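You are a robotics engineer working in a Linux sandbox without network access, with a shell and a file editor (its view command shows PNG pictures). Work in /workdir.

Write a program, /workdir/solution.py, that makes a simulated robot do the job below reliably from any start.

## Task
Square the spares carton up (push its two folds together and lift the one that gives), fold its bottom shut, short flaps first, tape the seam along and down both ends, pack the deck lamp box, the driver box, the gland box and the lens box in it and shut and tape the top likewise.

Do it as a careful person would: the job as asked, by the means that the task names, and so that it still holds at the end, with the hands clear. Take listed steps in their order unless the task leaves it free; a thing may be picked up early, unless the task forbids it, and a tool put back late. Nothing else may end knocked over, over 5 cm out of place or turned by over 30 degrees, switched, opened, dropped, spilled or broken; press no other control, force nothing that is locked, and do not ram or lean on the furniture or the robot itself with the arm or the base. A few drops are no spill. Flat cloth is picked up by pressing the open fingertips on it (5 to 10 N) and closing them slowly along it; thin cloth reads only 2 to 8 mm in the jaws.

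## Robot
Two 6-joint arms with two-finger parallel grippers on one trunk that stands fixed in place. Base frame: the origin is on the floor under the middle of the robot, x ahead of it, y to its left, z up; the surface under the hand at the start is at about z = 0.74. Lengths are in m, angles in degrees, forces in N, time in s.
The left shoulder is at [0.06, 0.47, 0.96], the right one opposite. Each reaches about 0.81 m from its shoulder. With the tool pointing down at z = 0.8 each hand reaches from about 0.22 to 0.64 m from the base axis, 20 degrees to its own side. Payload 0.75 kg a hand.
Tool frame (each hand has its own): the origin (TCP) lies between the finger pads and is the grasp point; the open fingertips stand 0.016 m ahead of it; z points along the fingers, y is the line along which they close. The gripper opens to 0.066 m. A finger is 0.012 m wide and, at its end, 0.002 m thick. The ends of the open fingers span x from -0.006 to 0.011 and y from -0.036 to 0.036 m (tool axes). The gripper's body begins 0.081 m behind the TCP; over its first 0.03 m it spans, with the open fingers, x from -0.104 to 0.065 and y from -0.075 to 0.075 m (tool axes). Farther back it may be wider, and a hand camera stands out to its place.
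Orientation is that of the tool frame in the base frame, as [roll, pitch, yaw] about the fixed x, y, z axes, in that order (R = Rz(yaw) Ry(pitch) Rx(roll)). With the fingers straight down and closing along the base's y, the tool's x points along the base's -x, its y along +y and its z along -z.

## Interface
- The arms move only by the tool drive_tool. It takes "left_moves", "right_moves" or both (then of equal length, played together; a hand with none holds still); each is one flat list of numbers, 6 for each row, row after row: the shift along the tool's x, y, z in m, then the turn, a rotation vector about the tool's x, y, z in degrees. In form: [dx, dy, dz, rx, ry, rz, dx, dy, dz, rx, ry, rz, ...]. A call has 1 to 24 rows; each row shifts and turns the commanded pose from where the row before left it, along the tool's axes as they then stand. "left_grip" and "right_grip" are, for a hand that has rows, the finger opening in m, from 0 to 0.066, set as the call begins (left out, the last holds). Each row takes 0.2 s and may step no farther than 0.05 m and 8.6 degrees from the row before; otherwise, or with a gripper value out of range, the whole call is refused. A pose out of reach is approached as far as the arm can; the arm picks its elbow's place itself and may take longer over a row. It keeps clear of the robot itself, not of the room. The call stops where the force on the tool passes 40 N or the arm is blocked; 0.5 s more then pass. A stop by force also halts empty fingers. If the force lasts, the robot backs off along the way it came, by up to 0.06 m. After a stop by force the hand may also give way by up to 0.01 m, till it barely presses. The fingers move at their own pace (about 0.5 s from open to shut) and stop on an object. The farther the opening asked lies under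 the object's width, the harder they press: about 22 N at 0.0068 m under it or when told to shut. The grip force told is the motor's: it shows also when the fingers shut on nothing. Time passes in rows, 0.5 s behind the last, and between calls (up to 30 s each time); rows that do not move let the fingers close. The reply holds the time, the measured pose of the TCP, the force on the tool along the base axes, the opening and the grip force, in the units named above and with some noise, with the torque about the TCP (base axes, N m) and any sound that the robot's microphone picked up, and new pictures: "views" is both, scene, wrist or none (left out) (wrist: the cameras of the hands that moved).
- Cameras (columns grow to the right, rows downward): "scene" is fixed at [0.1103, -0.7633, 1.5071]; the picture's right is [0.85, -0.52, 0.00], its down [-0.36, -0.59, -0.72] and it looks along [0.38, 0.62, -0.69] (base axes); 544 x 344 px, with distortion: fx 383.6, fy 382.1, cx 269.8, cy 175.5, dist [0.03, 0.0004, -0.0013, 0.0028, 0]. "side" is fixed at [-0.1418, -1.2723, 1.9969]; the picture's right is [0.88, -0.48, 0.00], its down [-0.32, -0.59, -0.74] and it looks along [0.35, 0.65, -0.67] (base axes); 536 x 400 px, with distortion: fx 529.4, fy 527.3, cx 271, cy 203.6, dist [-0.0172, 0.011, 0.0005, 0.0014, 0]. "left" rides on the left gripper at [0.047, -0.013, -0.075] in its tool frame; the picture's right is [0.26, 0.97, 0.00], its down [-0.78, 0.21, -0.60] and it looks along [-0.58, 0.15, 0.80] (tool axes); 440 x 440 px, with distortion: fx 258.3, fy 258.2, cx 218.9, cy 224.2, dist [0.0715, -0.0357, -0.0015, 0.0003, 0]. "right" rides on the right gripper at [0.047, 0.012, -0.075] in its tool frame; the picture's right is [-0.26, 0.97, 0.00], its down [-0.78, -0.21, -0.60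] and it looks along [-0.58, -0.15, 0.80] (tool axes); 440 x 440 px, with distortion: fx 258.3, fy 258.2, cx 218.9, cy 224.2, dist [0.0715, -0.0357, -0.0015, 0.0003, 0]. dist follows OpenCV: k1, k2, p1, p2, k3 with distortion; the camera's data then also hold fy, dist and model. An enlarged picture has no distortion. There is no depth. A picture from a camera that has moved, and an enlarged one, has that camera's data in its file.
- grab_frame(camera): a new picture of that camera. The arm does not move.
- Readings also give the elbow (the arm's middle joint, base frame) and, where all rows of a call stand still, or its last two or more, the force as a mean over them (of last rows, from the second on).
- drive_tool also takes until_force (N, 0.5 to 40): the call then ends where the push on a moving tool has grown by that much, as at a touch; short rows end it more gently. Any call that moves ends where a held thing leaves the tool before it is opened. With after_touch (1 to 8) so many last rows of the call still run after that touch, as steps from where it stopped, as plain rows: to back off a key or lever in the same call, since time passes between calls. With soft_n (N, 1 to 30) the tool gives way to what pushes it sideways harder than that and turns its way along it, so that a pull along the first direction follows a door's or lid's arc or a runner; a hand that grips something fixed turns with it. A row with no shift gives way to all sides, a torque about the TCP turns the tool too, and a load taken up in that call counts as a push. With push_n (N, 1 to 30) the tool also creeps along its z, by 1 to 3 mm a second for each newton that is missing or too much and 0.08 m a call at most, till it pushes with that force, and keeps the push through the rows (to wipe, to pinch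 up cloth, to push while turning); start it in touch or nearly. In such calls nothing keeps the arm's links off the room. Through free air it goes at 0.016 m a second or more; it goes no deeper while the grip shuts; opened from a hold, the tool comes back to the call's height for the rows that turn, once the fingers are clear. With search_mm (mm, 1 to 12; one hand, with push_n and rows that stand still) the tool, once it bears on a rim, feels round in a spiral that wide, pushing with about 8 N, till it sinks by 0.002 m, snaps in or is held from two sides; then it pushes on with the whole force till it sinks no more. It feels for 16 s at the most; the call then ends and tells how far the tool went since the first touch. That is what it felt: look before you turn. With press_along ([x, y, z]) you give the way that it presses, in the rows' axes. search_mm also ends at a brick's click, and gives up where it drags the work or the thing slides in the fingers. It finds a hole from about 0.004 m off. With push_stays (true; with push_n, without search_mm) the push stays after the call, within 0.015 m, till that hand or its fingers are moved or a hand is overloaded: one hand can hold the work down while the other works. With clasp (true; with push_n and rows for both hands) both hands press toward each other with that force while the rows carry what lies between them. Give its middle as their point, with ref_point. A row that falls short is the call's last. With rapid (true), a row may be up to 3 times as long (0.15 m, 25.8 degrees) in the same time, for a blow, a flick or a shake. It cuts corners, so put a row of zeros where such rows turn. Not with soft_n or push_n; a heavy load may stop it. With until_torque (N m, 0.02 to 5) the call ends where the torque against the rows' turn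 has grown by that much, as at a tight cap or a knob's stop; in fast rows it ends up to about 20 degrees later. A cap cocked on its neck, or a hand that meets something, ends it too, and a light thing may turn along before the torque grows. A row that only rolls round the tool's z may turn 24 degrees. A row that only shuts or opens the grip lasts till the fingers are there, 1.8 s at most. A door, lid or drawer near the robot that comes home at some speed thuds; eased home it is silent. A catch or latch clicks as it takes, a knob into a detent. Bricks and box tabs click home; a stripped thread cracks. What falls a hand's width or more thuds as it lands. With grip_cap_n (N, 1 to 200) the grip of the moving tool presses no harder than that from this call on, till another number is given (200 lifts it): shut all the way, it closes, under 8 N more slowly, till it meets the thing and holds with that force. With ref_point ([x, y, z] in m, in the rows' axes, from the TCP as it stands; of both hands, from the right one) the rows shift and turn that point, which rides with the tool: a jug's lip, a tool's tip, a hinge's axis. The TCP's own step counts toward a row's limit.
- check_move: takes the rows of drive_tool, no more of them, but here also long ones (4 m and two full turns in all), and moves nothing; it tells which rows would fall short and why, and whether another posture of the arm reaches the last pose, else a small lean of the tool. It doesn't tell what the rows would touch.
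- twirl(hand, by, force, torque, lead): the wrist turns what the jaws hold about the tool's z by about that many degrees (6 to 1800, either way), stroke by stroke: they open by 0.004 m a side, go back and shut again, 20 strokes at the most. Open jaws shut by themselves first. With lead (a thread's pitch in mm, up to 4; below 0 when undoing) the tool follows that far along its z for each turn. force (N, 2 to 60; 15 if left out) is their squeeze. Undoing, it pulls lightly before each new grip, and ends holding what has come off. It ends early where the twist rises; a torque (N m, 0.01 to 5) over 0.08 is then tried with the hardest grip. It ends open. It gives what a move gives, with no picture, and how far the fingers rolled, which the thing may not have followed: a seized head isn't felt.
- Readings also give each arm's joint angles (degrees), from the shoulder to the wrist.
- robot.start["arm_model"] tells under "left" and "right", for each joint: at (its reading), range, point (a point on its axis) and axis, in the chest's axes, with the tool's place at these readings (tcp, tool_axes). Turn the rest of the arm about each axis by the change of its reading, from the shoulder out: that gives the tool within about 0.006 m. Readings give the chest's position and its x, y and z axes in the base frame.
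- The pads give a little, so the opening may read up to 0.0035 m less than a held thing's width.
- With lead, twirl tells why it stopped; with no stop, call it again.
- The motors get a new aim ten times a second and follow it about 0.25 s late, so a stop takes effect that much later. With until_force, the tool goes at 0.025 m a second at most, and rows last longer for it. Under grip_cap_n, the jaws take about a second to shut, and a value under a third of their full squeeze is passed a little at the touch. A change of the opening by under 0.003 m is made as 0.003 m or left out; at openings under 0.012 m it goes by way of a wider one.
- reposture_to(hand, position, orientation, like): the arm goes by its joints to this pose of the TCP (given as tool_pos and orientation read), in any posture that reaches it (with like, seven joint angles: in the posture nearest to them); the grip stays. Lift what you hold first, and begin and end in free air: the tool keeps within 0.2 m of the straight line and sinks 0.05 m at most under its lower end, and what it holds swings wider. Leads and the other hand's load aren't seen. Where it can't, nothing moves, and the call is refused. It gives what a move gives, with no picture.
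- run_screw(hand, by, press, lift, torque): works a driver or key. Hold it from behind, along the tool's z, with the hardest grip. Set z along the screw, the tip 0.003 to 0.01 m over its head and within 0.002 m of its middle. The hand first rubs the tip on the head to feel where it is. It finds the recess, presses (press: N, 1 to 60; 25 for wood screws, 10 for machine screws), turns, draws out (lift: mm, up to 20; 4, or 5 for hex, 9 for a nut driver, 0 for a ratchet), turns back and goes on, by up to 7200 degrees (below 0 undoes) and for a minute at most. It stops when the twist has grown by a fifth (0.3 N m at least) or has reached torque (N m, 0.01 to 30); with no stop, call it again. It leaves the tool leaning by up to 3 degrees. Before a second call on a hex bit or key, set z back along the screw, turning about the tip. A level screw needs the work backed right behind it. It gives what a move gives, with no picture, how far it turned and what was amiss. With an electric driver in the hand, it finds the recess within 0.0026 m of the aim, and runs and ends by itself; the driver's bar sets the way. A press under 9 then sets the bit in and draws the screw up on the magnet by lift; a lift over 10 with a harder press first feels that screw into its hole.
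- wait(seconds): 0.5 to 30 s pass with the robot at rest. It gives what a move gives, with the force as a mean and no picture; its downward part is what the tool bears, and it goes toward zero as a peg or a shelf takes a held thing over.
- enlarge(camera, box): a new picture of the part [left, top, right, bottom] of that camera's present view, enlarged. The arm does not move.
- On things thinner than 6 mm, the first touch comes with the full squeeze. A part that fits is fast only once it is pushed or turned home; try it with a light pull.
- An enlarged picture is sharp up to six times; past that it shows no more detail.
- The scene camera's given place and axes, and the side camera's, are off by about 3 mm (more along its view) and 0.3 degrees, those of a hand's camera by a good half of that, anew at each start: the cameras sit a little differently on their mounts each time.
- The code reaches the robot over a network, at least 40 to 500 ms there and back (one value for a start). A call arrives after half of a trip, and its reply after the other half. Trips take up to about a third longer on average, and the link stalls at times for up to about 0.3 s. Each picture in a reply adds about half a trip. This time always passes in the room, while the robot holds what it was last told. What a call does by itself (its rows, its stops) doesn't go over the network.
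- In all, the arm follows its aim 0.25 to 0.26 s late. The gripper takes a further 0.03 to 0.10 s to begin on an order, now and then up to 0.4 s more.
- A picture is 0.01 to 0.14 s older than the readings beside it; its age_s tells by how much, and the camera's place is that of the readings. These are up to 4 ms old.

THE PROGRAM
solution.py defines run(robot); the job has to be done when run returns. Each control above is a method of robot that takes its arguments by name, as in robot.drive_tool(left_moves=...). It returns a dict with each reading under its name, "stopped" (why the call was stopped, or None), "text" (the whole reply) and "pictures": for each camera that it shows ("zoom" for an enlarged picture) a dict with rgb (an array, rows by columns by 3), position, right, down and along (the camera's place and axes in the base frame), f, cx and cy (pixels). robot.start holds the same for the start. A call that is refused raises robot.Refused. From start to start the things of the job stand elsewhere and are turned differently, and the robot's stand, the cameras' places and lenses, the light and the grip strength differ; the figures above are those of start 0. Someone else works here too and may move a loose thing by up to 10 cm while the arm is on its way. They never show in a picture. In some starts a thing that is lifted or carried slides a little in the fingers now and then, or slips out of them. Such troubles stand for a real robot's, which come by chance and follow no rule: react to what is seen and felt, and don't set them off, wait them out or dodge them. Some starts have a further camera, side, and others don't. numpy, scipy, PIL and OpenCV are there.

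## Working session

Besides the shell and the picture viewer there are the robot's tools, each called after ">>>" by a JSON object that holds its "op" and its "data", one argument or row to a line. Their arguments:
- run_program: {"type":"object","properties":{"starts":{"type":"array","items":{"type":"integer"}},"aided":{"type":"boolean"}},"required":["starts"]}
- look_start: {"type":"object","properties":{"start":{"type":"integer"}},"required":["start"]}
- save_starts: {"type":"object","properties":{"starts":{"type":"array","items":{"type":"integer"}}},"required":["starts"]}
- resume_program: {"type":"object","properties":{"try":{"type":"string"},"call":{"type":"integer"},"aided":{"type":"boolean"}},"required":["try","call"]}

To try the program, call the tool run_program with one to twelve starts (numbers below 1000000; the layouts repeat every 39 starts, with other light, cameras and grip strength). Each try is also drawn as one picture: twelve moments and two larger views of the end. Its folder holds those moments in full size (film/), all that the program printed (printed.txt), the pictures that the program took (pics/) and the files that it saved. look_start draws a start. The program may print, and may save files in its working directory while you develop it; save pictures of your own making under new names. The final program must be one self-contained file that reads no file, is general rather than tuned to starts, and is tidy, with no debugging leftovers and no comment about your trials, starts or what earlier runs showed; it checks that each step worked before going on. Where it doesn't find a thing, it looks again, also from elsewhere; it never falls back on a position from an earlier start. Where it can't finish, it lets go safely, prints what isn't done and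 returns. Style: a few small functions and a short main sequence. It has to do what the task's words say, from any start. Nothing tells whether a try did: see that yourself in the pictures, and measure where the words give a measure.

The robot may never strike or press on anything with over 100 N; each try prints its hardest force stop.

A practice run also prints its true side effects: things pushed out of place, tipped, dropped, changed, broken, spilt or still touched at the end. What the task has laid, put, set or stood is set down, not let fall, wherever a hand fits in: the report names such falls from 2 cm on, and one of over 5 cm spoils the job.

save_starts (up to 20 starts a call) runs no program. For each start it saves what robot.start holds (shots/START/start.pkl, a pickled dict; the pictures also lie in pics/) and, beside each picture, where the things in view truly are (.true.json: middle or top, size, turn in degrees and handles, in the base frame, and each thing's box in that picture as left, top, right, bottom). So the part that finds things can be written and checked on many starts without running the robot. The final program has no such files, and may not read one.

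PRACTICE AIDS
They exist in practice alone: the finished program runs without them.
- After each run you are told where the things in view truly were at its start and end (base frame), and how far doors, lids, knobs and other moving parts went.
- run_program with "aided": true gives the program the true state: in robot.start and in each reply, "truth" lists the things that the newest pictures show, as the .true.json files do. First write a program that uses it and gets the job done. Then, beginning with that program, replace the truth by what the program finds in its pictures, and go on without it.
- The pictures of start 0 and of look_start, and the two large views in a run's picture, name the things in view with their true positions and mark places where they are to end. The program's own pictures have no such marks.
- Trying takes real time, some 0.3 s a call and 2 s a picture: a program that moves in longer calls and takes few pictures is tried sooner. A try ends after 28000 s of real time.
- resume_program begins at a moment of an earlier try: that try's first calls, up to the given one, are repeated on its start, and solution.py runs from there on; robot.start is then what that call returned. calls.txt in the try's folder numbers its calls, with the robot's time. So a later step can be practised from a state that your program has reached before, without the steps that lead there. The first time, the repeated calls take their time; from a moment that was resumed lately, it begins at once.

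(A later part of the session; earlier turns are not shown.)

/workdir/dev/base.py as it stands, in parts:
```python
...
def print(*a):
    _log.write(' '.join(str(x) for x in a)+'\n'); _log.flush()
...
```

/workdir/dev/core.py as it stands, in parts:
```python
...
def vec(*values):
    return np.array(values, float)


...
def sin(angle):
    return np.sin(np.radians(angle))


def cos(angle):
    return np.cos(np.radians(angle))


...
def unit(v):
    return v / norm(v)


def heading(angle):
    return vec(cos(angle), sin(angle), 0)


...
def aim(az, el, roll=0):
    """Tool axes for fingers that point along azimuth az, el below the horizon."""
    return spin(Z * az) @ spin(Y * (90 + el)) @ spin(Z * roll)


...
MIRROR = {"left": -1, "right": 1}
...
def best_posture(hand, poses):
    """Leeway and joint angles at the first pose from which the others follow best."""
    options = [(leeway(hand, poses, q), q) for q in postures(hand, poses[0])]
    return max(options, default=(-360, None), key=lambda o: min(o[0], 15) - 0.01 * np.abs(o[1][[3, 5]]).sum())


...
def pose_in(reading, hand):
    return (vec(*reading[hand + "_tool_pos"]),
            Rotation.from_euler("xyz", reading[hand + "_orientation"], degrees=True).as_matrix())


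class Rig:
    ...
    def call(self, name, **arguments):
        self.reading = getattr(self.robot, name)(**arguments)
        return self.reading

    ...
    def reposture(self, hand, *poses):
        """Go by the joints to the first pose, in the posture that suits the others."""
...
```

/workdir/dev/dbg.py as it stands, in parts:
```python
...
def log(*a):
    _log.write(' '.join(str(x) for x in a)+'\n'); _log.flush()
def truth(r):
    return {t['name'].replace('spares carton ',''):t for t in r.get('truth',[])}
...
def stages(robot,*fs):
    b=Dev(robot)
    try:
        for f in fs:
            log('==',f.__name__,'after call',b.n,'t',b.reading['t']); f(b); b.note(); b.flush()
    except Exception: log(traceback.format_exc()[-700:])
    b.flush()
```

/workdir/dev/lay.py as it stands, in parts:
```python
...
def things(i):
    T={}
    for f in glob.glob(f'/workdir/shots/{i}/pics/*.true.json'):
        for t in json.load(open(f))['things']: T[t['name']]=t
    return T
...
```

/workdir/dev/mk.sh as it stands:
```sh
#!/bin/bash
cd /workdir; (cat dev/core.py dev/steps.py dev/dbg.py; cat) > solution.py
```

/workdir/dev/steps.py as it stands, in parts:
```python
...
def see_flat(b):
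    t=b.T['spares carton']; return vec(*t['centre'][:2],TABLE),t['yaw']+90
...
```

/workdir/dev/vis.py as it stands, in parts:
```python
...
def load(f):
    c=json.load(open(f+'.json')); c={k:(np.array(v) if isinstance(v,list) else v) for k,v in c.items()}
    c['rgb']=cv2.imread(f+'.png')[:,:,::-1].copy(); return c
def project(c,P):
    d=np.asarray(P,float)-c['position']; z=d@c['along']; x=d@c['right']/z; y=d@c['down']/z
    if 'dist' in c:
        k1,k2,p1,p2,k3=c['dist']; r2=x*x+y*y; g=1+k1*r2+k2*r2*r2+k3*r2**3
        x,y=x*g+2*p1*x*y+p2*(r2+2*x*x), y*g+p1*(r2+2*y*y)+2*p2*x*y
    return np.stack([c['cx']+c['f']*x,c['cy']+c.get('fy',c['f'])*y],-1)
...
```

View /workdir/pics/t.png

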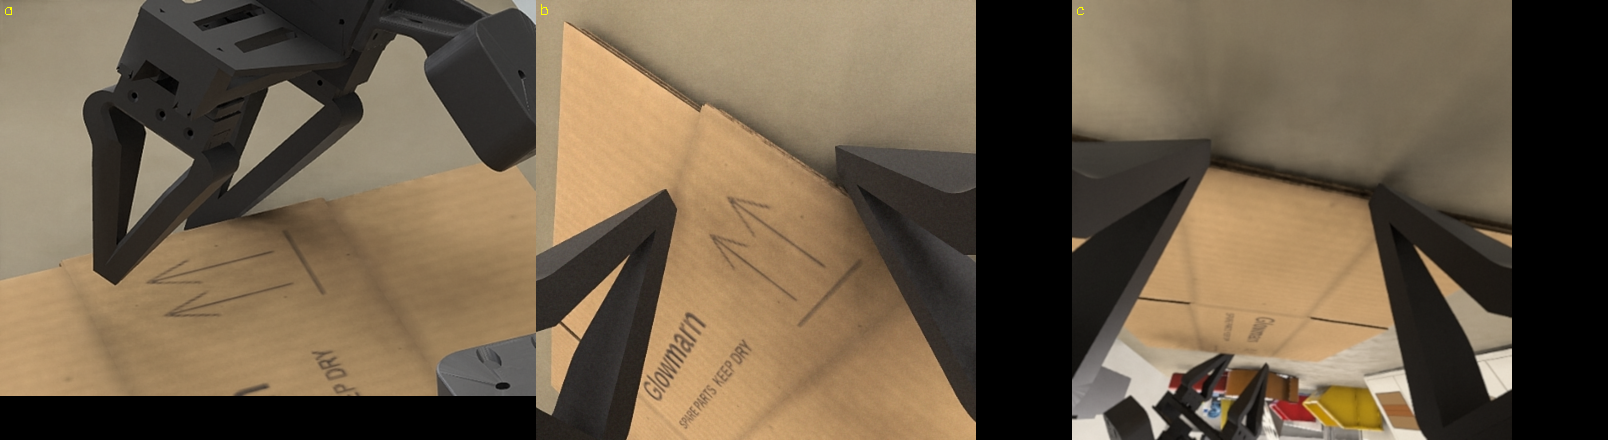

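```bash
cd /workdir; cat dev/fit.py; cat dev/vis.py; ls runs/003_start7 runs/004_start7 runs/005_start7 runs/024_start48 | head -70; python3 -c "
import pickle
s=pickle.load(open('shots/10/start.pkl','rb'))
print(s.keys()); print({k:(v if k!='rgb' else 0) for k,v in s['pictures']['left'].items()})"
```

```text
import sys; sys.path.insert(0,'/workdir/dev')
from kin import *
import pickle
from scipy.optimize import least_squares
np.set_printoptions(precision=3,suppress=True,linewidth=170)
def grav(h,q,load=0,at=(0,0,0)):
    s=1 if h=='right' else -1
    p,R,e,w=fk(h,q); a=np.radians(q); R3=Rz(s*a[0])@Ry(a[1]+a[2]); R4=R3@Rz(s*a[3])
    pts=[((SH[h]+e)/2,0.8,2),((e+w)/2,0.6,3),(w+0.075*R[:,2],0.9,6),(p+R@np.array(at),load,6)]
    axes=[(SH[h],np.array([0,0,s])),(SH[h],R3[:,1]),(e,R3[:,1]),(w,s*R3[:,2]),(w,R4[:,1]),(w,s*R[:,2])]
    return np.array([sum(m*ax@np.cross(c-o,[0,0,-9.81]) for c,m,k in pts if j<k) for j,(o,ax) in enumerate(axes)])
if __name__=='__main__':
  for run in sys.argv[1:]:
    H=pickle.load(open(f'/workdir/runs/{run}/cmds.pkl','rb'))
    for h in ('left','right'):
        q=np.array([e['q'][h] for e in H]); qc=np.array([near(h,*e['cmd'][h],e['q'][h]) for e in H])
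        G=np.array([grav(h,x) for x in q]); E=q-qc; M=np.diff(q,axis=0,prepend=q[:1])
        ok=np.array([h in e['path'] for e in H]); ok[:3]=False
        o=[]
        for j in range(6):
            m=ok&(np.abs(M[:,j])>0.8); sg=-np.sign(M[m,j]); g=G[m,j]
            A=np.c_[g,sg,sg*np.abs(g)] if j in (1,2) else np.c_[g,sg]
            x=np.linalg.lstsq(A,E[m,j],rcond=None)[0]; o.append('%s r%.2f'%(x.round(2),(A@x-E[m,j]).std()))
        print(run,h[0],' '.join(o))
  print(G[[5,35,65]])
import numpy as np, cv2, json
from scipy.spatial.transform import Rotation as Ro
def load(f):
    c=json.load(open(f+'.json')); c={k:(np.array(v) if isinstance(v,list) else v) for k,v in c.items()}
    c['rgb']=cv2.imread(f+'.png')[:,:,::-1].copy(); return c
def project(c,P):
    d=np.asarray(P,float)-c['position']; z=d@c['along']; x=d@c['right']/z; y=d@c['down']/z
    if 'dist' in c:
        k1,k2,p1,p2,k3=c['dist']; r2=x*x+y*y; g=1+k1*r2+k2*r2*r2+k3*r2**3
        x,y=x*g+2*p1*x*y+p2*(r2+2*x*x), y*g+p1*(r2+2*y*y)+2*p2*x*y
    return np.stack([c['cx']+c['f']*x,c['cy']+c.get('fy',c['f'])*y],-1)
def plan(c,o,ex,ey,xr,yr,res=0.0005,grid=0.02):
    X,Y=np.meshgrid(np.arange(xr[0],xr[1],res),np.arange(yr[1],yr[0],-res))
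    P=np.array(o)+X[...,None]*np.array(ex)+Y[...,None]*np.array(ey)
    uv=project(c,P).astype(np.float32)
    im=cv2.remap(c['rgb'],uv[...,0],uv[...,1],cv2.INTER_CUBIC)[:,:,::-1].copy()
    if grid:
        for x in np.arange(np.ceil(xr[0]/grid)*grid,xr[1],grid):
            for y in np.arange(np.ceil(yr[0]/grid)*grid,yr[1],grid):
                p=(int(round((x-xr[0])/res)),int(round((yr[1]-y)/res)))
                cv2.circle(im,p,3 if abs(x)<1e-6 or abs(y)<1e-6 else 1,(0,255,0),-1)
    return im
runs/003_start7:
calls.txt
cart.png
film
film.png
gun.png
leaf1.png
leaf2.png
leaf3.png
leaf4.png
leaf5.png
pics
printed.txt
solution.py

runs/004_start7:
calls.txt
film
film.png
pics
printed.txt
solution.py

runs/005_start7:
a.json
a.png
af.json
af.png
b.json
b.png
bf.json
bf.png
c.json
c.png
calls.txt
cf.json
cf.png
d.json
d.png
df.json
df.png
e.json
e.png
ef.json
ef.png
film
film.png
g1.json
g1.png
g2.json
g2.png
g3.json
g3.png
g4.json
g4.png
pics
printed.txt
solution.py

runs/024_start48:
calls.txt
cmds.pkl
film
film.png
log.txt
pics
printed.txt
solution.py
dict_keys(['stopped', 'text', 't', 'left_tool_pos', 'left_orientation', 'left_ft_force', 'left_ft_torque', 'left_width', 'left_gripper_force', 'left_joint angles', 'left_elbow', 'right_tool_pos', 'right_orientation', 'right_ft_force', 'right_ft_torque', 'right_width', 'right_gripper_force', 'right_joint angles', 'right_elbow', 'chest position', 'chest axes', 'pictures', 'arm_model'])
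{'position': array([0.287 , 0.1075, 1.1043]), 'right': array([-0.2536,  0.9673,  0.0103]), 'down': array([0.7809, 0.1984, 0.5923]), 'along': array([ 0.5709,  0.1583, -0.8057]), 'f': 258.3, 'cx': 218.9, 'cy': 224.2, 'fy': 258.2, 'dist': array([ 0.0715, -0.0357, -0.0015,  0.0003,  0.    ]), 'model': 'radial', 'age_s': 0.028, 'rgb': 0}
```

```bash
cd /workdir; python3 - <<'E'
import cv2,numpy as np
ims=[cv2.resize(cv2.imread(f'shots/{i}/pics/000_right.png'),(220,220),interpolation=cv2.INTER_AREA) for i in range(39)]
for i,im in enumerate(ims): cv2.putText(im,str(i),(3,14),0,0.5,(0,255,255),1)
ims+=[ims[0]*0]
cv2.imwrite('pics/t.png',np.vstack([np.hstack(ims[i:i+8]) for i in range(0,40,8)]))
E
```

```text
(no output)
```

View /workdir/pics/t.png

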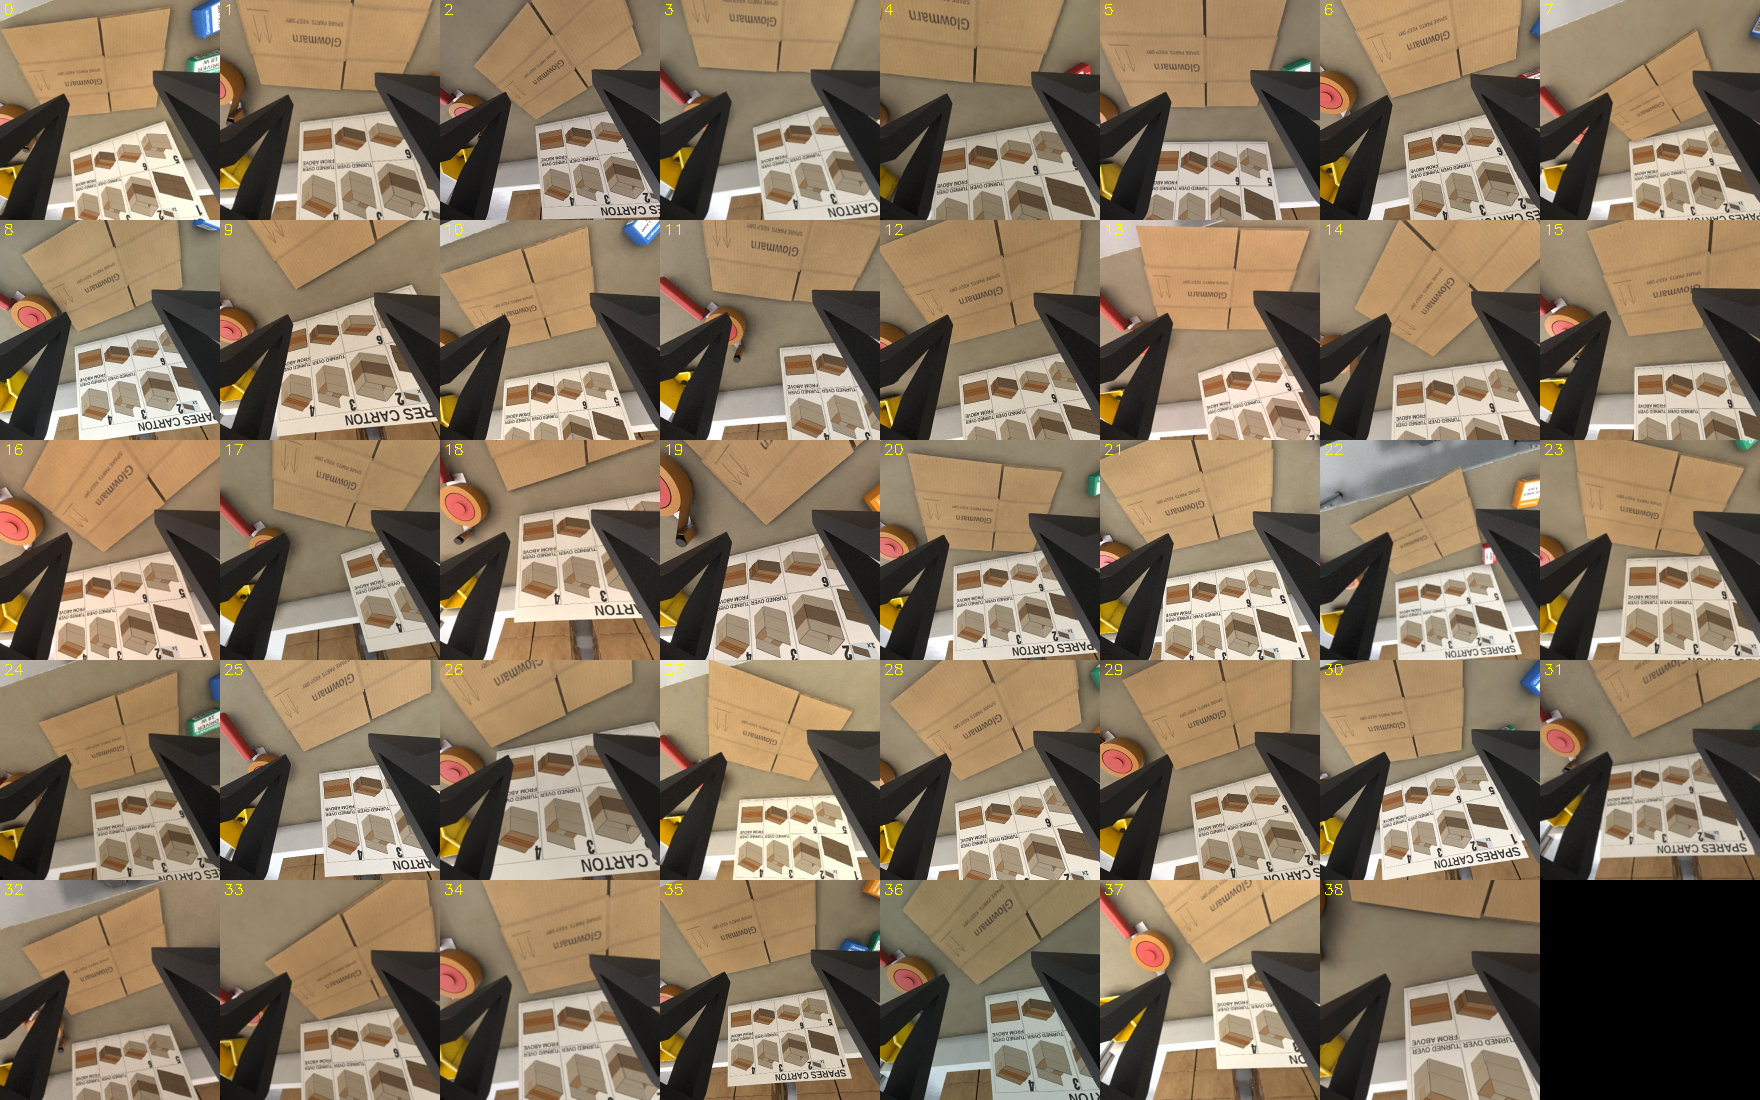

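```bash
cd /workdir; python3 - <<'E'
import sys; sys.path.insert(0,'dev')
from vis import *
import itertools
np.set_printoptions(precision=1,suppress=True,linewidth=170)
for i,cam in ((10,'side'),(10,'right'),(10,'left'),(7,'right')):
    c=load(f'shots/{i}/pics/000_{cam}'); T=json.load(open(f'shots/{i}/pics/000_{cam}.true.json'))['things']
    print(i,cam)
    for t in T:
        if 'box' in t and 'size' in t and len(t['size'])==3:
            R=Ro.from_euler('z',t['yaw'],degrees=True).as_matrix()
            P=np.array([t['centre']+R@(np.array(s)*t['size'])/2 for s in itertools.product((-1,1),repeat=3)])
            uv=project(c,P); print('  ',t['name'],t['box'],np.r_[uv.min(0),uv.max(0)])
        elif 'box' in t and i==7: print('  ',t['name'],t['box'])
E
```

```text
10 side
   spares carton [215, 233, 259, 247] [188.7 179.8 258.5 245.8]
   deck lamp box [282, 234, 315, 272] [280.8 232.6 315.2 271.1]
   driver box [210, 315, 259, 354] [208.9 313.6 258.6 353.2]
   gland box [298, 311, 344, 362] [297.7 309.1 343.6 360.8]
   lens box [138, 286, 166, 336] [137.5 284.2 165.4 334.8]
10 right
   deck lamp box [364, -3, 445, 51] [365.  -77.2 471.   26.9]
10 left
   spares carton [49, 11, 65, 112] [-126.5    4.6   61.   119.7]
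   deck lamp box [124, -2, 192, 35] [103.2 -55.4 187.1  45. ]
   driver box [204, 154, 262, 211] [200.  159.6 258.8 218.2]
   gland box [284, 59, 339, 136] [278.7  67.  332.4 142.4]
   lens box [121, 207, 180, 249] [116.9 212.8 177.5 257.1]
7 right
   deck lamp box [418, 17, 445, 76] [411.6  32.  507.8  97.6]
   spares carton left bottom flap [212, 60, 334, 173]
   spares carton front bottom flap [169, 57, 313, 170]
   spares carton left wall [237, 116, 344, 216]
   spares carton back bottom flap [95, 127, 233, 222]
   spares carton back wall [139, 170, 265, 264]
   spares carton left top flap [265, 190, 334, 243]
   spares carton front top flap [263, 215, 282, 243]
   spares carton back top flap [166, 219, 281, 285]
```

```bash
cd /workdir; python3 - <<'E'
import sys; sys.path.insert(0,'dev')
from lay import things
import numpy as np
for i in range(39):
    t=things(i).get('spares carton')
    if t:
        a=np.radians(t['yaw']); c=np.array(t['centre'][:2])+0.075*np.array([np.cos(a),np.sin(a)])
        print(i,c.round(2),t['yaw'],end=' | ')
E
cat > /tmp/t.py <<'E'
def test(b):
    rng=np.random.default_rng(1)
    c,yaw=see_flat(b); c=c-0.075*heading(yaw+90); data=[]
    for h,o in (('right','left'),('left','right')):
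        b.reposture(o,(vec(0.3,-0.55*MIRROR[o],1.0),aim(0,80)))
        along=unit(vec(-0.58,-0.15*MIRROR[h],0.8)); cam=vec(0.047,0.012*MIRROR[h],-0.075); qs=[]
        while len(qs)<30:
            R=aim(rng.uniform(-180,180),np.degrees(np.arcsin(rng.uniform(0.1,1))),rng.uniform(-180,180))
            d=R@unit(along+vec(-0.15,0,-0.1))
            if d[2]>-0.6: continue
            p=c-d*rng.uniform(0.3,0.42)-R@cam
            if p[2]<0.9 or p[0]>0.47 or (p-0.2*R[:,2])[0]>0.5 or p[0]<0.2 or (p-0.2*R[:,2])[2]<0.97: continue
            m,q=best_posture(h,[(p,R)])
            if m>5: qs.append((q,(p,R)))
        last=b.arms[h].q
        while qs:
            q,P=qs.pop(int(np.argmin([np.abs(x[0]-last).sum() for x in qs]))); last=q
            try: b.reposture(h,P)
            except Exception as e: log('refused',str(e)[:80]); continue
            b.call('wait',seconds=0.5)
            r=b.robot.grab_frame(camera=h); b.T.update(truth(r))
            data.append(dict(hand=h,pic=r['pictures'][h],q=np.delete(r[h+'_joint angles'],2),pose=pose_in(r,h),T=copy.deepcopy(b.T)))
    pickle.dump(data,open('cal.pkl','wb'))
def run(robot): stages(robot,begin,test)
E
dev/mk.sh < /tmp/t.py
```

```text
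0 [ 0.42 -0.31] -100.0 | 1 [ 0.37 -0.34] -105.0 | 2 [ 0.41 -0.35] -68.0 | 3 [ 0.3  -0.22] -110.0 | 4 [ 0.32 -0.21] -110.0 | 5 [ 0.35 -0.39] -101.0 | 6 [ 0.38 -0.25] -90.0 | 7 [ 0.52 -0.37] -75.0 | 8 [ 0.37 -0.31] -80.0 | 9 [ 0.33 -0.28] -78.0 | 10 [ 0.38 -0.25] -90.0 | 11 [ 0.39 -0.25] -110.0 | 12 [ 0.38 -0.3 ] -90.0 | 13 [ 0.44 -0.24] -104.0 | 14 [ 0.43 -0.2 ] -53.0 | 15 [ 0.48 -0.25] -90.0 | 16 [ 0.33 -0.33] -59.0 | 18 [ 0.28 -0.3 ] -87.0 | 19 [ 0.37 -0.27] -62.0 | 20 [ 0.42 -0.28] -112.0 | 21 [ 0.4  -0.25] -87.0 | 22 [ 0.45 -0.14] -79.0 | 23 [ 0.4  -0.28] -113.0 | 24 [ 0.46 -0.22] -87.0 | 25 [ 0.37 -0.22] -78.0 | 26 [ 0.28 -0.28] -85.0 | 28 [ 0.38 -0.24] -75.0 | 29 [ 0.36 -0.27] -90.0 | 30 [ 0.35 -0.26] -96.0 | 31 [ 0.32 -0.24] -77.0 | 32 [ 0.46 -0.23] -83.0 | 33 [ 0.47 -0.29] -74.0 | 34 [ 0.49 -0.24] -89.0 | 35 [ 0.34 -0.23] -86.0 | 36 [ 0.37 -0.23] -66.0 | 37 [ 0.32 -0.3 ] -70.0 | 38 [ 0.37 -0.37] -109.0 | 
```

>>> {"op": "run_program", "data": {
  "starts": [10,24,35],
  "aided": true
}}

```text
start 10: the program ran to its end; ended at 7 s after 6 calls; force stops 0; side effects: none; picture: runs/032_start10/film.png
truly, at the start (base frame, m): spares carton middle [0.38, -0.175, 0.742], turned -90.0 degrees; deck lamp box middle [0.283, 0.039, 0.761], turned -50.0 degrees; spares carton inside top [0.335, -0.175, 0.818], turned -90.0 degrees; driver box middle [0.468, 0.174, 0.755], turned -34.0 degrees; gland box middle [0.332, 0.234, 0.756], turned 122.0 degrees; lens box middle [0.59, 0.064, 0.753], turned 79.0 degrees; spares carton left bottom flap middle [0.295, -0.14, 0.748], turned to 0.0 degrees (shut 90.0, open 0.0); spares carton left wall middle [0.38, -0.14, 0.748], turned to 2.0 degrees (shut 90.0, open 0.0); spares carton front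 bottom flap middle [0.291, -0.175, 0.742], turned to 0.0 degrees (shut 90.0, open 0.0); spares carton left top flap middle [0.465, -0.14, 0.748], turned to 0.0 degrees (shut 90.0, open 0.0); spares carton back bottom flap middle [0.291, -0.325, 0.751], turned to 0.0 degrees (shut 90.0, open 0.0); spares carton front top flap middle [0.469, -0.175, 0.742], turned to 0.0 degrees (shut 90.0, open 0.0); spares carton back wall middle [0.38, -0.325, 0.751], turned to 178.0 degrees (shut 90.0, open 0.0); spares carton right bottom flap middle [0.295, -0.36, 0.744], turned to -0.0 degrees (shut 90.0, open 0.0); spares carton right wall middle [0.38, -0.36, 0.744], turned to 2.0 degrees (shut 90.0, open 0.0); spares carton back top flap middle [0.469, -0.325, 0.751], turned to 0.0 degrees (shut 90.0, open 0.0)
truly, at the end (base frame, m): spares carton middle [0.38, -0.175, 0.742], turned -90.0 degrees; deck lamp box middle [0.283, 0.039, 0.761], turned -50.0 degrees; spares carton inside top [0.335, -0.175, 0.818], turned -90.0 degrees; driver box middle [0.468, 0.174, 0.755], turned -34.0 degrees; gland box middle [0.332, 0.234, 0.756], turned 122.0 degrees; lens box middle [0.59, 0.064, 0.753], turned 79.0 degrees; spares carton back bottom flap middle [0.291, -0.325, 0.751], turned to 0.0 degrees (shut 90.0, open 0.0); spares carton right bottom flap middle [0.295, -0.36, 0.744], turned to -0.0 degrees (shut 90.0, open 0.0); spares carton back wall middle [0.38, -0.325, 0.751], turned to 178.0 degrees (shut 90.0, open 0.0); spares carton right wall middle [0.38, -0.36, 0.744], turned to 2.0 degrees (shut 90.0, open 0.0); spares carton front bottom flap middle [0.291, -0.175, 0.742], turned to 0.0 degrees (shut 90.0, open 0.0); spares carton left bottom flap middle [0.295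, -0.14, 0.748], turned to 0.0 degrees (shut 90.0, open 0.0); spares carton right top flap middle [0.465, -0.36, 0.744], turned to -0.0 degrees (shut 90.0, open 0.0); spares carton back top flap middle [0.469, -0.325, 0.751], turned to 0.0 degrees (shut 90.0, open 0.0); spares carton left wall middle [0.38, -0.14, 0.748], turned to 2.0 degrees (shut 90.0, open 0.0); red tape gun middle [0.404, -0.586, 0.769], turned 10.0 degrees
truly, parts that move: spares carton left bottom flap turns from 90 (shut) to 0 (open) degrees: 0 at the start, 0 to 0 on the way, 0 at the end; spares carton left wall turns from 90 (shut) to 0 (open) degrees: 2 at the start, 2 to 2 on the way, 2 at the end; spares carton front bottom flap turns from 90 (shut) to 0 (open) degrees: 0 at the start, 0 to 0 on the way, 0 at the end; spares carton left top flap turns from 90 (shut) to 0 (open) degrees: 0 at the start, 0 to 0 on the way, 0 at the end; spares carton back bottom flap turns from 90 (shut) to 0 (open) degrees: 0 at the start, 0 to 0 on the way, 0 at the end; spares carton front top flap turns from 90 (shut) to 0 (open) degrees: 0 at the start, 0 to 0 on the way, 0 at the end; spares carton back wall turns from 90 (shut) to 0 (open) degrees: 178 at the start, 178 to 178 on the way, 178 at the end; spares carton right bottom flap turns from 90 (shut) to 0 (open) degrees: -0 at the start, -0 to -0 on the way, -0 at the end

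start 24: the program ran to its end; ended at 7 s after 6 calls; force stops 0; side effects: none; picture: runs/032_start24/film.png
truly, at the start (base frame, m): spares carton middle [0.458, -0.149, 0.742], turned -87.0 degrees; deck lamp box middle [0.38, 0.061, 0.761], turned -162.0 degrees; spares carton inside top [0.413, -0.152, 0.818], turned -87.0 degrees; driver box middle [0.463, 0.025, 0.755], turned -79.0 degrees; gland box middle [0.562, 0.067, 0.756], turned -96.0 degrees; lens box middle [0.618, 0.202, 0.753], turned 140.0 degrees; spares carton back bottom flap middle [0.377, -0.304, 0.751], turned to 0.0 degrees (shut 90.0, open 0.0); spares carton front bottom flap middle [0.369, -0.154, 0.742], turned to 0.0 degrees (shut 90.0, open 0.0); spares carton left bottom flap middle [0.371, -0.119, 0.748], turned to 0.0 degrees (shut 90.0, open 0.0); spares carton right bottom flap middle [0.383, -0.339, 0.744], turned to -0.0 degrees (shut 90.0, open 0.0); spares carton back wall middle [0.466, -0.299, 0.751], turned to 178.0 degrees (shut 90.0, open 0.0); spares carton left wall middle [0.456, -0.114, 0.748], turned to 2.0 degrees (shut 90.0, open 0.0); spares carton right wall middle [0.468, -0.334, 0.744], turned to 2.0 degrees (shut 90.0, open 0.0); spares carton back top flap middle [0.554, -0.294, 0.751], turned to 0.0 degrees (shut 90.0, open 0.0); spares carton front top flap middle [0.546, -0.144, 0.742], turned to 0.0 degrees (shut 90.0, open 0.0); spares carton left top flap middle [0.54, -0.109, 0.748], turned to 0.0 degrees (shut 90.0, open 0.0)
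truly, at the end (base frame, m): spares carton middle [0.458, -0.149, 0.742], turned -87.0 degrees; deck lamp box middle [0.38, 0.061, 0.761], turned -162.0 degrees; spares carton inside top [0.413, -0.152, 0.818], turned -87.0 degrees; driver box middle [0.463, 0.025, 0.755], turned -79.0 degrees; gland box middle [0.562, 0.067, 0.756], turned -96.0 degrees; lens box middle [0.618, 0.202, 0.753], turned 140.0 degrees; spares carton back bottom flap middle [0.377, -0.304, 0.751], turned to 0.0 degrees (shut 90.0, open 0.0); spares carton right bottom flap middle [0.383, -0.339, 0.744], turned to -0.0 degrees (shut 90.0, open 0.0); spares carton back wall middle [0.466, -0.299, 0.751], turned to 178.0 degrees (shut 90.0, open 0.0); spares carton right wall middle [0.468, -0.334, 0.744], turned to 2.0 degrees (shut 90.0, open 0.0); spares carton front bottom flap middle [0.369, -0.154, 0.742], turned to 0.0 degrees (shut 90.0, open 0.0); spares carton left bottom flap middle [0.371, -0.119, 0.748], turned to 0.0 degrees (shut 90.0, open 0.0); spares carton back top flap middle [0.554, -0.294, 0.751], turned to 0.0 degrees (shut 90.0, open 0.0); spares carton right top flap middle [0.552, -0.329, 0.744], turned to -0.0 degrees (shut 90.0, open 0.0); spares carton left wall middle [0.456, -0.114, 0.748], turned to 2.0 degrees (shut 90.0, open 0.0); spares carton front top flap middle [0.546, -0.144, 0.742], turned to 0.0 degrees (shut 90.0, open 0.0)
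truly, parts that move: spares carton back bottom flap turns from 90 (shut) to 0 (open) degrees: 0 at the start, 0 to 0 on the way, 0 at the end; spares carton front bottom flap turns from 90 (shut) to 0 (open) degrees: 0 at the start, 0 to 0 on the way, 0 at the end; spares carton left bottom flap turns from 90 (shut) to 0 (open) degrees: 0 at the start, 0 to 0 on the way, 0 at the end; spares carton right bottom flap turns from 90 (shut) to 0 (open) degrees: -0 at the start, -0 to -0 on the way, -0 at the end; spares carton back wall turns from 90 (shut) to 0 (open) degrees: 178 at the start, 178 to 178 on the way, 178 at the end; spares carton left wall turns from 90 (shut) to 0 (open) degrees: 2 at the start, 2 to 2 on the way, 2 at the end; spares carton right wall turns from 90 (shut) to 0 (open) degrees: 2 at the start, 2 to 2 on the way, 2 at the end; spares carton back top flap turns from 90 (shut) to 0 (open) degrees: 0 at the start, 0 to 0 on the way, 0 at the end

start 35: the program ran to its end; ended at 9 s after 6 calls; force stops 0; side effects: none; picture: runs/032_start35/film.png
truly, at the start (base frame, m): spares carton middle [0.337, -0.16, 0.742], turned -86.0 degrees; deck lamp box middle [0.467, 0.055, 0.761], turned 64.0 degrees; spares carton inside top [0.293, -0.164, 0.818], turned -86.0 degrees; driver box middle [0.456, 0.149, 0.755], turned 85.0 degrees; gland box middle [0.316, 0.097, 0.756], turned 155.0 degrees; lens box middle [0.571, 0.034, 0.753], turned 79.0 degrees; spares carton left wall middle [0.335, -0.125, 0.748], turned to 2.0 degrees (shut 90.0, open 0.0); spares carton left top flap middle [0.419, -0.119, 0.748], turned to 0.0 degrees (shut 90.0, open 0.0); spares carton left bottom flap middle [0.25, -0.132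, 0.748], turned to 0.0 degrees (shut 90.0, open 0.0); spares carton front bottom flap middle [0.249, -0.167, 0.742], turned to 0.0 degrees (shut 90.0, open 0.0); spares carton front top flap middle [0.426, -0.154, 0.742], turned to 0.0 degrees (shut 90.0, open 0.0); spares carton back wall middle [0.349, -0.31, 0.751], turned to 178.0 degrees (shut 90.0, open 0.0); spares carton back bottom flap middle [0.26, -0.317, 0.751], turned to 0.0 degrees (shut 90.0, open 0.0); spares carton back top flap middle [0.437, -0.303, 0.751], turned to 0.0 degrees (shut 90.0, open 0.0); spares carton right wall middle [0.352, -0.345, 0.744], turned to 2.0 degrees (shut 90.0, open 0.0); spares carton right bottom flap middle [0.267, -0.352, 0.744], turned to -0.0 degrees (shut 90.0, open 0.0)
truly, at the end (base frame, m): spares carton middle [0.337, -0.16, 0.742], turned -86.0 degrees; deck lamp box middle [0.467, 0.055, 0.761], turned 64.0 degrees; spares carton inside top [0.293, -0.164, 0.818], turned -86.0 degrees; driver box middle [0.456, 0.149, 0.755], turned 85.0 degrees; gland box middle [0.316, 0.097, 0.756], turned 155.0 degrees; lens box middle [0.571, 0.034, 0.753], turned 79.0 degrees; spares carton back bottom flap middle [0.26, -0.317, 0.751], turned to 0.0 degrees (shut 90.0, open 0.0); spares carton right bottom flap middle [0.267, -0.352, 0.744], turned to -0.0 degrees (shut 90.0, open 0.0); spares carton back wall middle [0.349, -0.31, 0.751], turned to 178.0 degrees (shut 90.0, open 0.0); spares carton right wall middle [0.352, -0.345, 0.744], turned to 2.0 degrees (shut 90.0, open 0.0); spares carton front bottom flap middle [0.249, -0.167, 0.742], turned to 0.0 degrees (shut 90.0, open 0.0); spares carton left bottom flap middle [0.25, -0.132, 0.748], turned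 to 0.0 degrees (shut 90.0, open 0.0); spares carton back top flap middle [0.437, -0.303, 0.751], turned to 0.0 degrees (shut 90.0, open 0.0); spares carton right top flap middle [0.436, -0.338, 0.744], turned to -0.0 degrees (shut 90.0, open 0.0); spares carton left wall middle [0.335, -0.125, 0.748], turned to 2.0 degrees (shut 90.0, open 0.0); spares carton front top flap middle [0.426, -0.154, 0.742], turned to 0.0 degrees (shut 90.0, open 0.0)
truly, parts that move: spares carton left wall turns from 90 (shut) to 0 (open) degrees: 2 at the start, 2 to 2 on the way, 2 at the end; spares carton left top flap turns from 90 (shut) to 0 (open) degrees: 0 at the start, 0 to 0 on the way, 0 at the end; spares carton left bottom flap turns from 90 (shut) to 0 (open) degrees: 0 at the start, 0 to 0 on the way, 0 at the end; spares carton front bottom flap turns from 90 (shut) to 0 (open) degrees: 0 at the start, 0 to 0 on the way, 0 at the end; spares carton front top flap turns from 90 (shut) to 0 (open) degrees: 0 at the start, 0 to 0 on the way, 0 at the end; spares carton back wall turns from 90 (shut) to 0 (open) degrees: 178 at the start, 178 to 178 on the way, 178 at the end; spares carton back bottom flap turns from 90 (shut) to 0 (open) degrees: 0 at the start, 0 to 0 on the way, 0 at the end; spares carton back top flap turns from 90 (shut) to 0 (open) degrees: 0 at the start, 0 to 0 on the way, 0 at the end
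```

```bash
cd /workdir; ls -d runs/032*; tail -n 4 runs/032*/log.txt | cut -c1-160; grep -c refused runs/032*/log.txt
```

```text
runs/032_start10
runs/032_start24
runs/032_start35
==> runs/032_start10/log.txt <==
    data.append(dict(hand=h,pic=r['pictures'][h],q=np.delete(r[h+'_joint angles'],2),pose=pose_in(r,h),T=copy.deepcopy(b.T)))
                                                             ~^^^^^^^^^^^^^^^^^^^
KeyError: 'right_joint angles'


==> runs/032_start24/log.txt <==
    data.append(dict(hand=h,pic=r['pictures'][h],q=np.delete(r[h+'_joint angles'],2),pose=pose_in(r,h),T=copy.deepcopy(b.T)))
                                                             ~^^^^^^^^^^^^^^^^^^^
KeyError: 'right_joint angles'


==> runs/032_start35/log.txt <==
    data.append(dict(hand=h,pic=r['pictures'][h],q=np.delete(r[h+'_joint angles'],2),pose=pose_in(r,h),T=copy.deepcopy(b.T)))
                                                             ~^^^^^^^^^^^^^^^^^^^
KeyError: 'right_joint angles'

runs/032_start10/log.txt:0
runs/032_start24/log.txt:0
runs/032_start35/log.txt:0
```

```bash
cd /workdir; sed -i "s/q=np.delete(r\[h+'_joint angles'\],2),pose=pose_in(r,h)/q=np.delete(b.reading[h+'_joint angles'],2),pose=b.at(h)/" /tmp/t.py; dev/mk.sh < /tmp/t.py
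```

```text
(no output)
```

>>> {"op": "run_program", "data": {
  "starts": [10,24,35],
  "aided": true
}}

```text
start 10: the program ran to its end; ended at 175 s after 184 calls; force stops 0; side effects: none; picture: runs/033_start10/film.png
truly, at the start (base frame, m): spares carton middle [0.38, -0.175, 0.742], turned -90.0 degrees; deck lamp box middle [0.283, 0.039, 0.761], turned -50.0 degrees; spares carton inside top [0.335, -0.175, 0.818], turned -90.0 degrees; driver box middle [0.468, 0.174, 0.755], turned -34.0 degrees; gland box middle [0.332, 0.234, 0.756], turned 122.0 degrees; lens box middle [0.59, 0.064, 0.753], turned 79.0 degrees; spares carton left bottom flap middle [0.295, -0.14, 0.748], turned to 0.0 degrees (shut 90.0, open 0.0); spares carton left wall middle [0.38, -0.14, 0.748], turned to 2.0 degrees (shut 90.0, open 0.0); spares carton front bottom flap middle [0.291, -0.175, 0.742], turned to 0.0 degrees (shut 90.0, open 0.0); spares carton left top flap middle [0.465, -0.14, 0.748], turned to 0.0 degrees (shut 90.0, open 0.0); spares carton back bottom flap middle [0.291, -0.325, 0.751], turned to 0.0 degrees (shut 90.0, open 0.0); spares carton front top flap middle [0.469, -0.175, 0.742], turned to 0.0 degrees (shut 90.0, open 0.0); spares carton back wall middle [0.38, -0.325, 0.751], turned to 178.0 degrees (shut 90.0, open 0.0); spares carton right bottom flap middle [0.295, -0.36, 0.744], turned to -0.0 degrees (shut 90.0, open 0.0); spares carton right wall middle [0.38, -0.36, 0.744], turned to 2.0 degrees (shut 90.0, open 0.0); spares carton back top flap middle [0.469, -0.325, 0.751], turned to 0.0 degrees (shut 90.0, open 0.0)
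truly, at the end (base frame, m): spares carton middle [0.38, -0.175, 0.742], turned -90.0 degrees; deck lamp box middle [0.283, 0.039, 0.761], turned -50.0 degrees; spares carton inside top [0.335, -0.175, 0.818], turned -90.0 degrees; driver box middle [0.468, 0.174, 0.755], turned -34.0 degrees; gland box middle [0.332, 0.234, 0.756], turned 122.0 degrees; lens box middle [0.59, 0.064, 0.753], turned 79.0 degrees; spares carton back bottom flap middle [0.291, -0.325, 0.751], turned to 0.0 degrees (shut 90.0, open 0.0); spares carton front bottom flap middle [0.291, -0.175, 0.742], turned to 0.0 degrees (shut 90.0, open 0.0); red tape gun middle [0.404, -0.586, 0.769], turned 10.0 degrees; spares carton left bottom flap middle [0.295, -0.14, 0.748], turned to 0.0 degrees (shut 90.0, open 0.0); spares carton right bottom flap middle [0.295, -0.36, 0.744], turned to -0.0 degrees (shut 90.0, open 0.0); spares carton back wall middle [0.38, -0.325, 0.751], turned to 178.0 degrees (shut 90.0, open 0.0); spares carton left wall middle [0.38, -0.14, 0.748], turned to 2.0 degrees (shut 90.0, open 0.0); spares carton right wall middle [0.38, -0.36, 0.744], turned to 2.0 degrees (shut 90.0, open 0.0); spares carton back top flap middle [0.469, -0.325, 0.751], turned to 0.0 degrees (shut 90.0, open 0.0); spares carton front top flap middle [0.469, -0.175, 0.742], turned to 0.0 degrees (shut 90.0, open 0.0)
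truly, parts that move: spares carton left bottom flap turns from 90 (shut) to 0 (open) degrees: 0 at the start, 0 to 0 on the way, 0 at the end; spares carton left wall turns from 90 (shut) to 0 (open) degrees: 2 at the start, 2 to 2 on the way, 2 at the end; spares carton front bottom flap turns from 90 (shut) to 0 (open) degrees: 0 at the start, 0 to 0 on the way, 0 at the end; spares carton left top flap turns from 90 (shut) to 0 (open) degrees: 0 at the start, 0 to 0 on the way, 0 at the end; spares carton back bottom flap turns from 90 (shut) to 0 (open) degrees: 0 at the start, 0 to 0 on the way, 0 at the end; spares carton front top flap turns from 90 (shut) to 0 (open) degrees: 0 at the start, 0 to 0 on the way, 0 at the end; spares carton back wall turns from 90 (shut) to 0 (open) degrees: 178 at the start, 178 to 178 on the way, 178 at the end; spares carton right bottom flap turns from 90 (shut) to 0 (open) degrees: -0 at the start, -0 to -0 on the way, -0 at the end

start 24: the program ran to its end; ended at 174 s after 184 calls; force stops 0; side effects: none; picture: runs/033_start24/film.png
truly, at the start (base frame, m): spares carton middle [0.458, -0.149, 0.742], turned -87.0 degrees; deck lamp box middle [0.38, 0.061, 0.761], turned -162.0 degrees; spares carton inside top [0.413, -0.152, 0.818], turned -87.0 degrees; driver box middle [0.463, 0.025, 0.755], turned -79.0 degrees; gland box middle [0.562, 0.067, 0.756], turned -96.0 degrees; lens box middle [0.618, 0.202, 0.753], turned 140.0 degrees; spares carton back bottom flap middle [0.377, -0.304, 0.751], turned to 0.0 degrees (shut 90.0, open 0.0); spares carton front bottom flap middle [0.369, -0.154, 0.742], turned to 0.0 degrees (shut 90.0, open 0.0); spares carton left bottom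 flap middle [0.371, -0.119, 0.748], turned to 0.0 degrees (shut 90.0, open 0.0); spares carton right bottom flap middle [0.383, -0.339, 0.744], turned to -0.0 degrees (shut 90.0, open 0.0); spares carton back wall middle [0.466, -0.299, 0.751], turned to 178.0 degrees (shut 90.0, open 0.0); spares carton left wall middle [0.456, -0.114, 0.748], turned to 2.0 degrees (shut 90.0, open 0.0); spares carton right wall middle [0.468, -0.334, 0.744], turned to 2.0 degrees (shut 90.0, open 0.0); spares carton back top flap middle [0.554, -0.294, 0.751], turned to 0.0 degrees (shut 90.0, open 0.0); spares carton front top flap middle [0.546, -0.144, 0.742], turned to 0.0 degrees (shut 90.0, open 0.0); spares carton left top flap middle [0.54, -0.109, 0.748], turned to 0.0 degrees (shut 90.0, open 0.0)
truly, at the end (base frame, m): deck lamp box middle [0.38, 0.061, 0.761], turned -162.0 degrees; spares carton inside top [0.413, -0.152, 0.818], turned -87.0 degrees; driver box middle [0.463, 0.025, 0.755], turned -79.0 degrees; gland box middle [0.562, 0.067, 0.756], turned -96.0 degrees; lens box middle [0.618, 0.202, 0.753], turned 140.0 degrees; spares carton front bottom flap middle [0.369, -0.154, 0.742], turned to 0.0 degrees (shut 90.0, open 0.0); spares carton left bottom flap middle [0.371, -0.119, 0.748], turned to 0.0 degrees (shut 90.0, open 0.0); spares carton back bottom flap middle [0.377, -0.304, 0.751], turned to 0.0 degrees (shut 90.0, open 0.0); spares carton right bottom flap middle [0.383, -0.339, 0.744], turned to -0.0 degrees (shut 90.0, open 0.0); spares carton left wall middle [0.456, -0.114, 0.748], turned to 2.0 degrees (shut 90.0, open 0.0); spares carton back wall middle [0.466, -0.299, 0.751], turned to 178.0 degrees (shut 90.0, open 0.0); red tape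 gun middle [0.504, -0.61, 0.769], turned 33.0 degrees; spares carton right wall middle [0.468, -0.334, 0.744], turned to 2.0 degrees (shut 90.0, open 0.0); spares carton left top flap middle [0.54, -0.109, 0.748], turned to 0.0 degrees (shut 90.0, open 0.0); spares carton front top flap middle [0.546, -0.144, 0.742], turned to 0.0 degrees (shut 90.0, open 0.0); spares carton back top flap middle [0.554, -0.294, 0.751], turned to 0.0 degrees (shut 90.0, open 0.0)
truly, parts that move: spares carton back bottom flap turns from 90 (shut) to 0 (open) degrees: 0 at the start, 0 to 0 on the way, 0 at the end; spares carton front bottom flap turns from 90 (shut) to 0 (open) degrees: 0 at the start, 0 to 0 on the way, 0 at the end; spares carton left bottom flap turns from 90 (shut) to 0 (open) degrees: 0 at the start, 0 to 0 on the way, 0 at the end; spares carton right bottom flap turns from 90 (shut) to 0 (open) degrees: -0 at the start, -0 to -0 on the way, -0 at the end; spares carton back wall turns from 90 (shut) to 0 (open) degrees: 178 at the start, 178 to 178 on the way, 178 at the end; spares carton left wall turns from 90 (shut) to 0 (open) degrees: 2 at the start, 2 to 2 on the way, 2 at the end; spares carton right wall turns from 90 (shut) to 0 (open) degrees: 2 at the start, 2 to 2 on the way, 2 at the end; spares carton back top flap turns from 90 (shut) to 0 (open) degrees: 0 at the start, 0 to 0 on the way, 0 at the end

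start 35: the program ran to its end; ended at 205 s after 184 calls; force stops 0; side effects: none; picture: runs/033_start35/film.png
truly, at the start (base frame, m): spares carton middle [0.337, -0.16, 0.742], turned -86.0 degrees; deck lamp box middle [0.467, 0.055, 0.761], turned 64.0 degrees; spares carton inside top [0.293, -0.164, 0.818], turned -86.0 degrees; driver box middle [0.456, 0.149, 0.755], turned 85.0 degrees; gland box middle [0.316, 0.097, 0.756], turned 155.0 degrees; lens box middle [0.571, 0.034, 0.753], turned 79.0 degrees; spares carton left wall middle [0.335, -0.125, 0.748], turned to 2.0 degrees (shut 90.0, open 0.0); spares carton left top flap middle [0.419, -0.119, 0.748], turned to 0.0 degrees (shut 90.0, open 0.0); spares carton left bottom flap middle [0.25, -0.132, 0.748], turned to 0.0 degrees (shut 90.0, open 0.0); spares carton front bottom flap middle [0.249, -0.167, 0.742], turned to 0.0 degrees (shut 90.0, open 0.0); spares carton front top flap middle [0.426, -0.154, 0.742], turned to 0.0 degrees (shut 90.0, open 0.0); spares carton back wall middle [0.349, -0.31, 0.751], turned to 178.0 degrees (shut 90.0, open 0.0); spares carton back bottom flap middle [0.26, -0.317, 0.751], turned to 0.0 degrees (shut 90.0, open 0.0); spares carton back top flap middle [0.437, -0.303, 0.751], turned to 0.0 degrees (shut 90.0, open 0.0); spares carton right wall middle [0.352, -0.345, 0.744], turned to 2.0 degrees (shut 90.0, open 0.0); spares carton right bottom flap middle [0.267, -0.352, 0.744], turned to -0.0 degrees (shut 90.0, open 0.0)
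truly, at the end (base frame, m): spares carton middle [0.337, -0.16, 0.742], turned -86.0 degrees; deck lamp box middle [0.467, 0.055, 0.761], turned 64.0 degrees; spares carton inside top [0.293, -0.164, 0.818], turned -86.0 degrees; driver box middle [0.456, 0.149, 0.755], turned 85.0 degrees; gland box middle [0.316, 0.097, 0.756], turned 155.0 degrees; lens box middle [0.571, 0.034, 0.753], turned 79.0 degrees; spares carton left top flap middle [0.419, -0.119, 0.748], turned to 0.0 degrees (shut 90.0, open 0.0); spares carton front top flap middle [0.426, -0.154, 0.742], turned to 0.0 degrees (shut 90.0, open 0.0); spares carton left wall middle [0.335, -0.125, 0.748], turned to 2.0 degrees (shut 90.0, open 0.0); spares carton right wall middle [0.352, -0.345, 0.744], turned to 2.0 degrees (shut 90.0, open 0.0); spares carton left bottom flap middle [0.25, -0.132, 0.748], turned to 0.0 degrees (shut 90.0, open 0.0); red tape gun middle [0.512, -0.616, 0.769], turned 12.0 degrees; spares carton back top flap middle [0.437, -0.303, 0.751], turned to 0.0 degrees (shut 90.0, open 0.0); spares carton back bottom flap middle [0.26, -0.317, 0.751], turned to 0.0 degrees (shut 90.0, open 0.0); leaflet middle [0.73, -0.201, 0.873], turned -87.0 degrees; spares carton front bottom flap middle [0.249, -0.167, 0.742], turned to 0.0 degrees (shut 90.0, open 0.0)
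truly, parts that move: spares carton left wall turns from 90 (shut) to 0 (open) degrees: 2 at the start, 2 to 2 on the way, 2 at the end; spares carton left top flap turns from 90 (shut) to 0 (open) degrees: 0 at the start, 0 to 0 on the way, 0 at the end; spares carton left bottom flap turns from 90 (shut) to 0 (open) degrees: 0 at the start, 0 to 0 on the way, 0 at the end; spares carton front bottom flap turns from 90 (shut) to 0 (open) degrees: 0 at the start, 0 to 0 on the way, 0 at the end; spares carton front top flap turns from 90 (shut) to 0 (open) degrees: 0 at the start, 0 to 0 on the way, 0 at the end; spares carton back wall turns from 90 (shut) to 0 (open) degrees: 178 at the start, 178 to 178 on the way, 178 at the end; spares carton back bottom flap turns from 90 (shut) to 0 (open) degrees: 0 at the start, 0 to 0 on the way, 0 at the end; spares carton back top flap turns from 90 (shut) to 0 (open) degrees: 0 at the start, 0 to 0 on the way, 0 at the end
```

```bash
cd /workdir; tail -n 2 runs/033*/log.txt | cut -c1-160; grep -c refused runs/033*/log.txt; python3 - <<'E'
import pickle,cv2,numpy as np
D=pickle.load(open('runs/033_start10/cal.pkl','rb'))
ims=[cv2.resize(d['pic']['rgb'][:,:,::-1],(150,150),interpolation=cv2.INTER_AREA) for d in D]
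ims+=[ims[0]*0]*(60-len(ims))
cv2.imwrite('pics/t.png',np.vstack([np.hstack(ims[i:i+10]) for i in range(0,60,10)]))
E
```

```text
==> runs/033_start10/log.txt <==
#123 jump(22) L[233,-238,984] e[0,0,2] F[-3,10,-1]  |  c[0.38,-0.175,0.742] y-90 t0
#124 wait |  c[0.38,-0.175,0.742] y-90 t0

==> runs/033_start24/log.txt <==
#123 jump(16) L[227,-207,929] e[0,-1,1] F[0,-2,-2]  |  c[0.458,-0.149,0.742] y-87 t0
#124 wait |  c[0.458,-0.149,0.742] y-87 t0

==> runs/033_start35/log.txt <==
#123 jump(31) L[442,-81,1018] e[0,0,1] F[-5,6,0]  |  c[0.337,-0.16,0.742] y-86 t0
#124 wait |  c[0.337,-0.16,0.742] y-86 t0
runs/033_start10/log.txt:0
runs/033_start24/log.txt:0
runs/033_start35/log.txt:0
```

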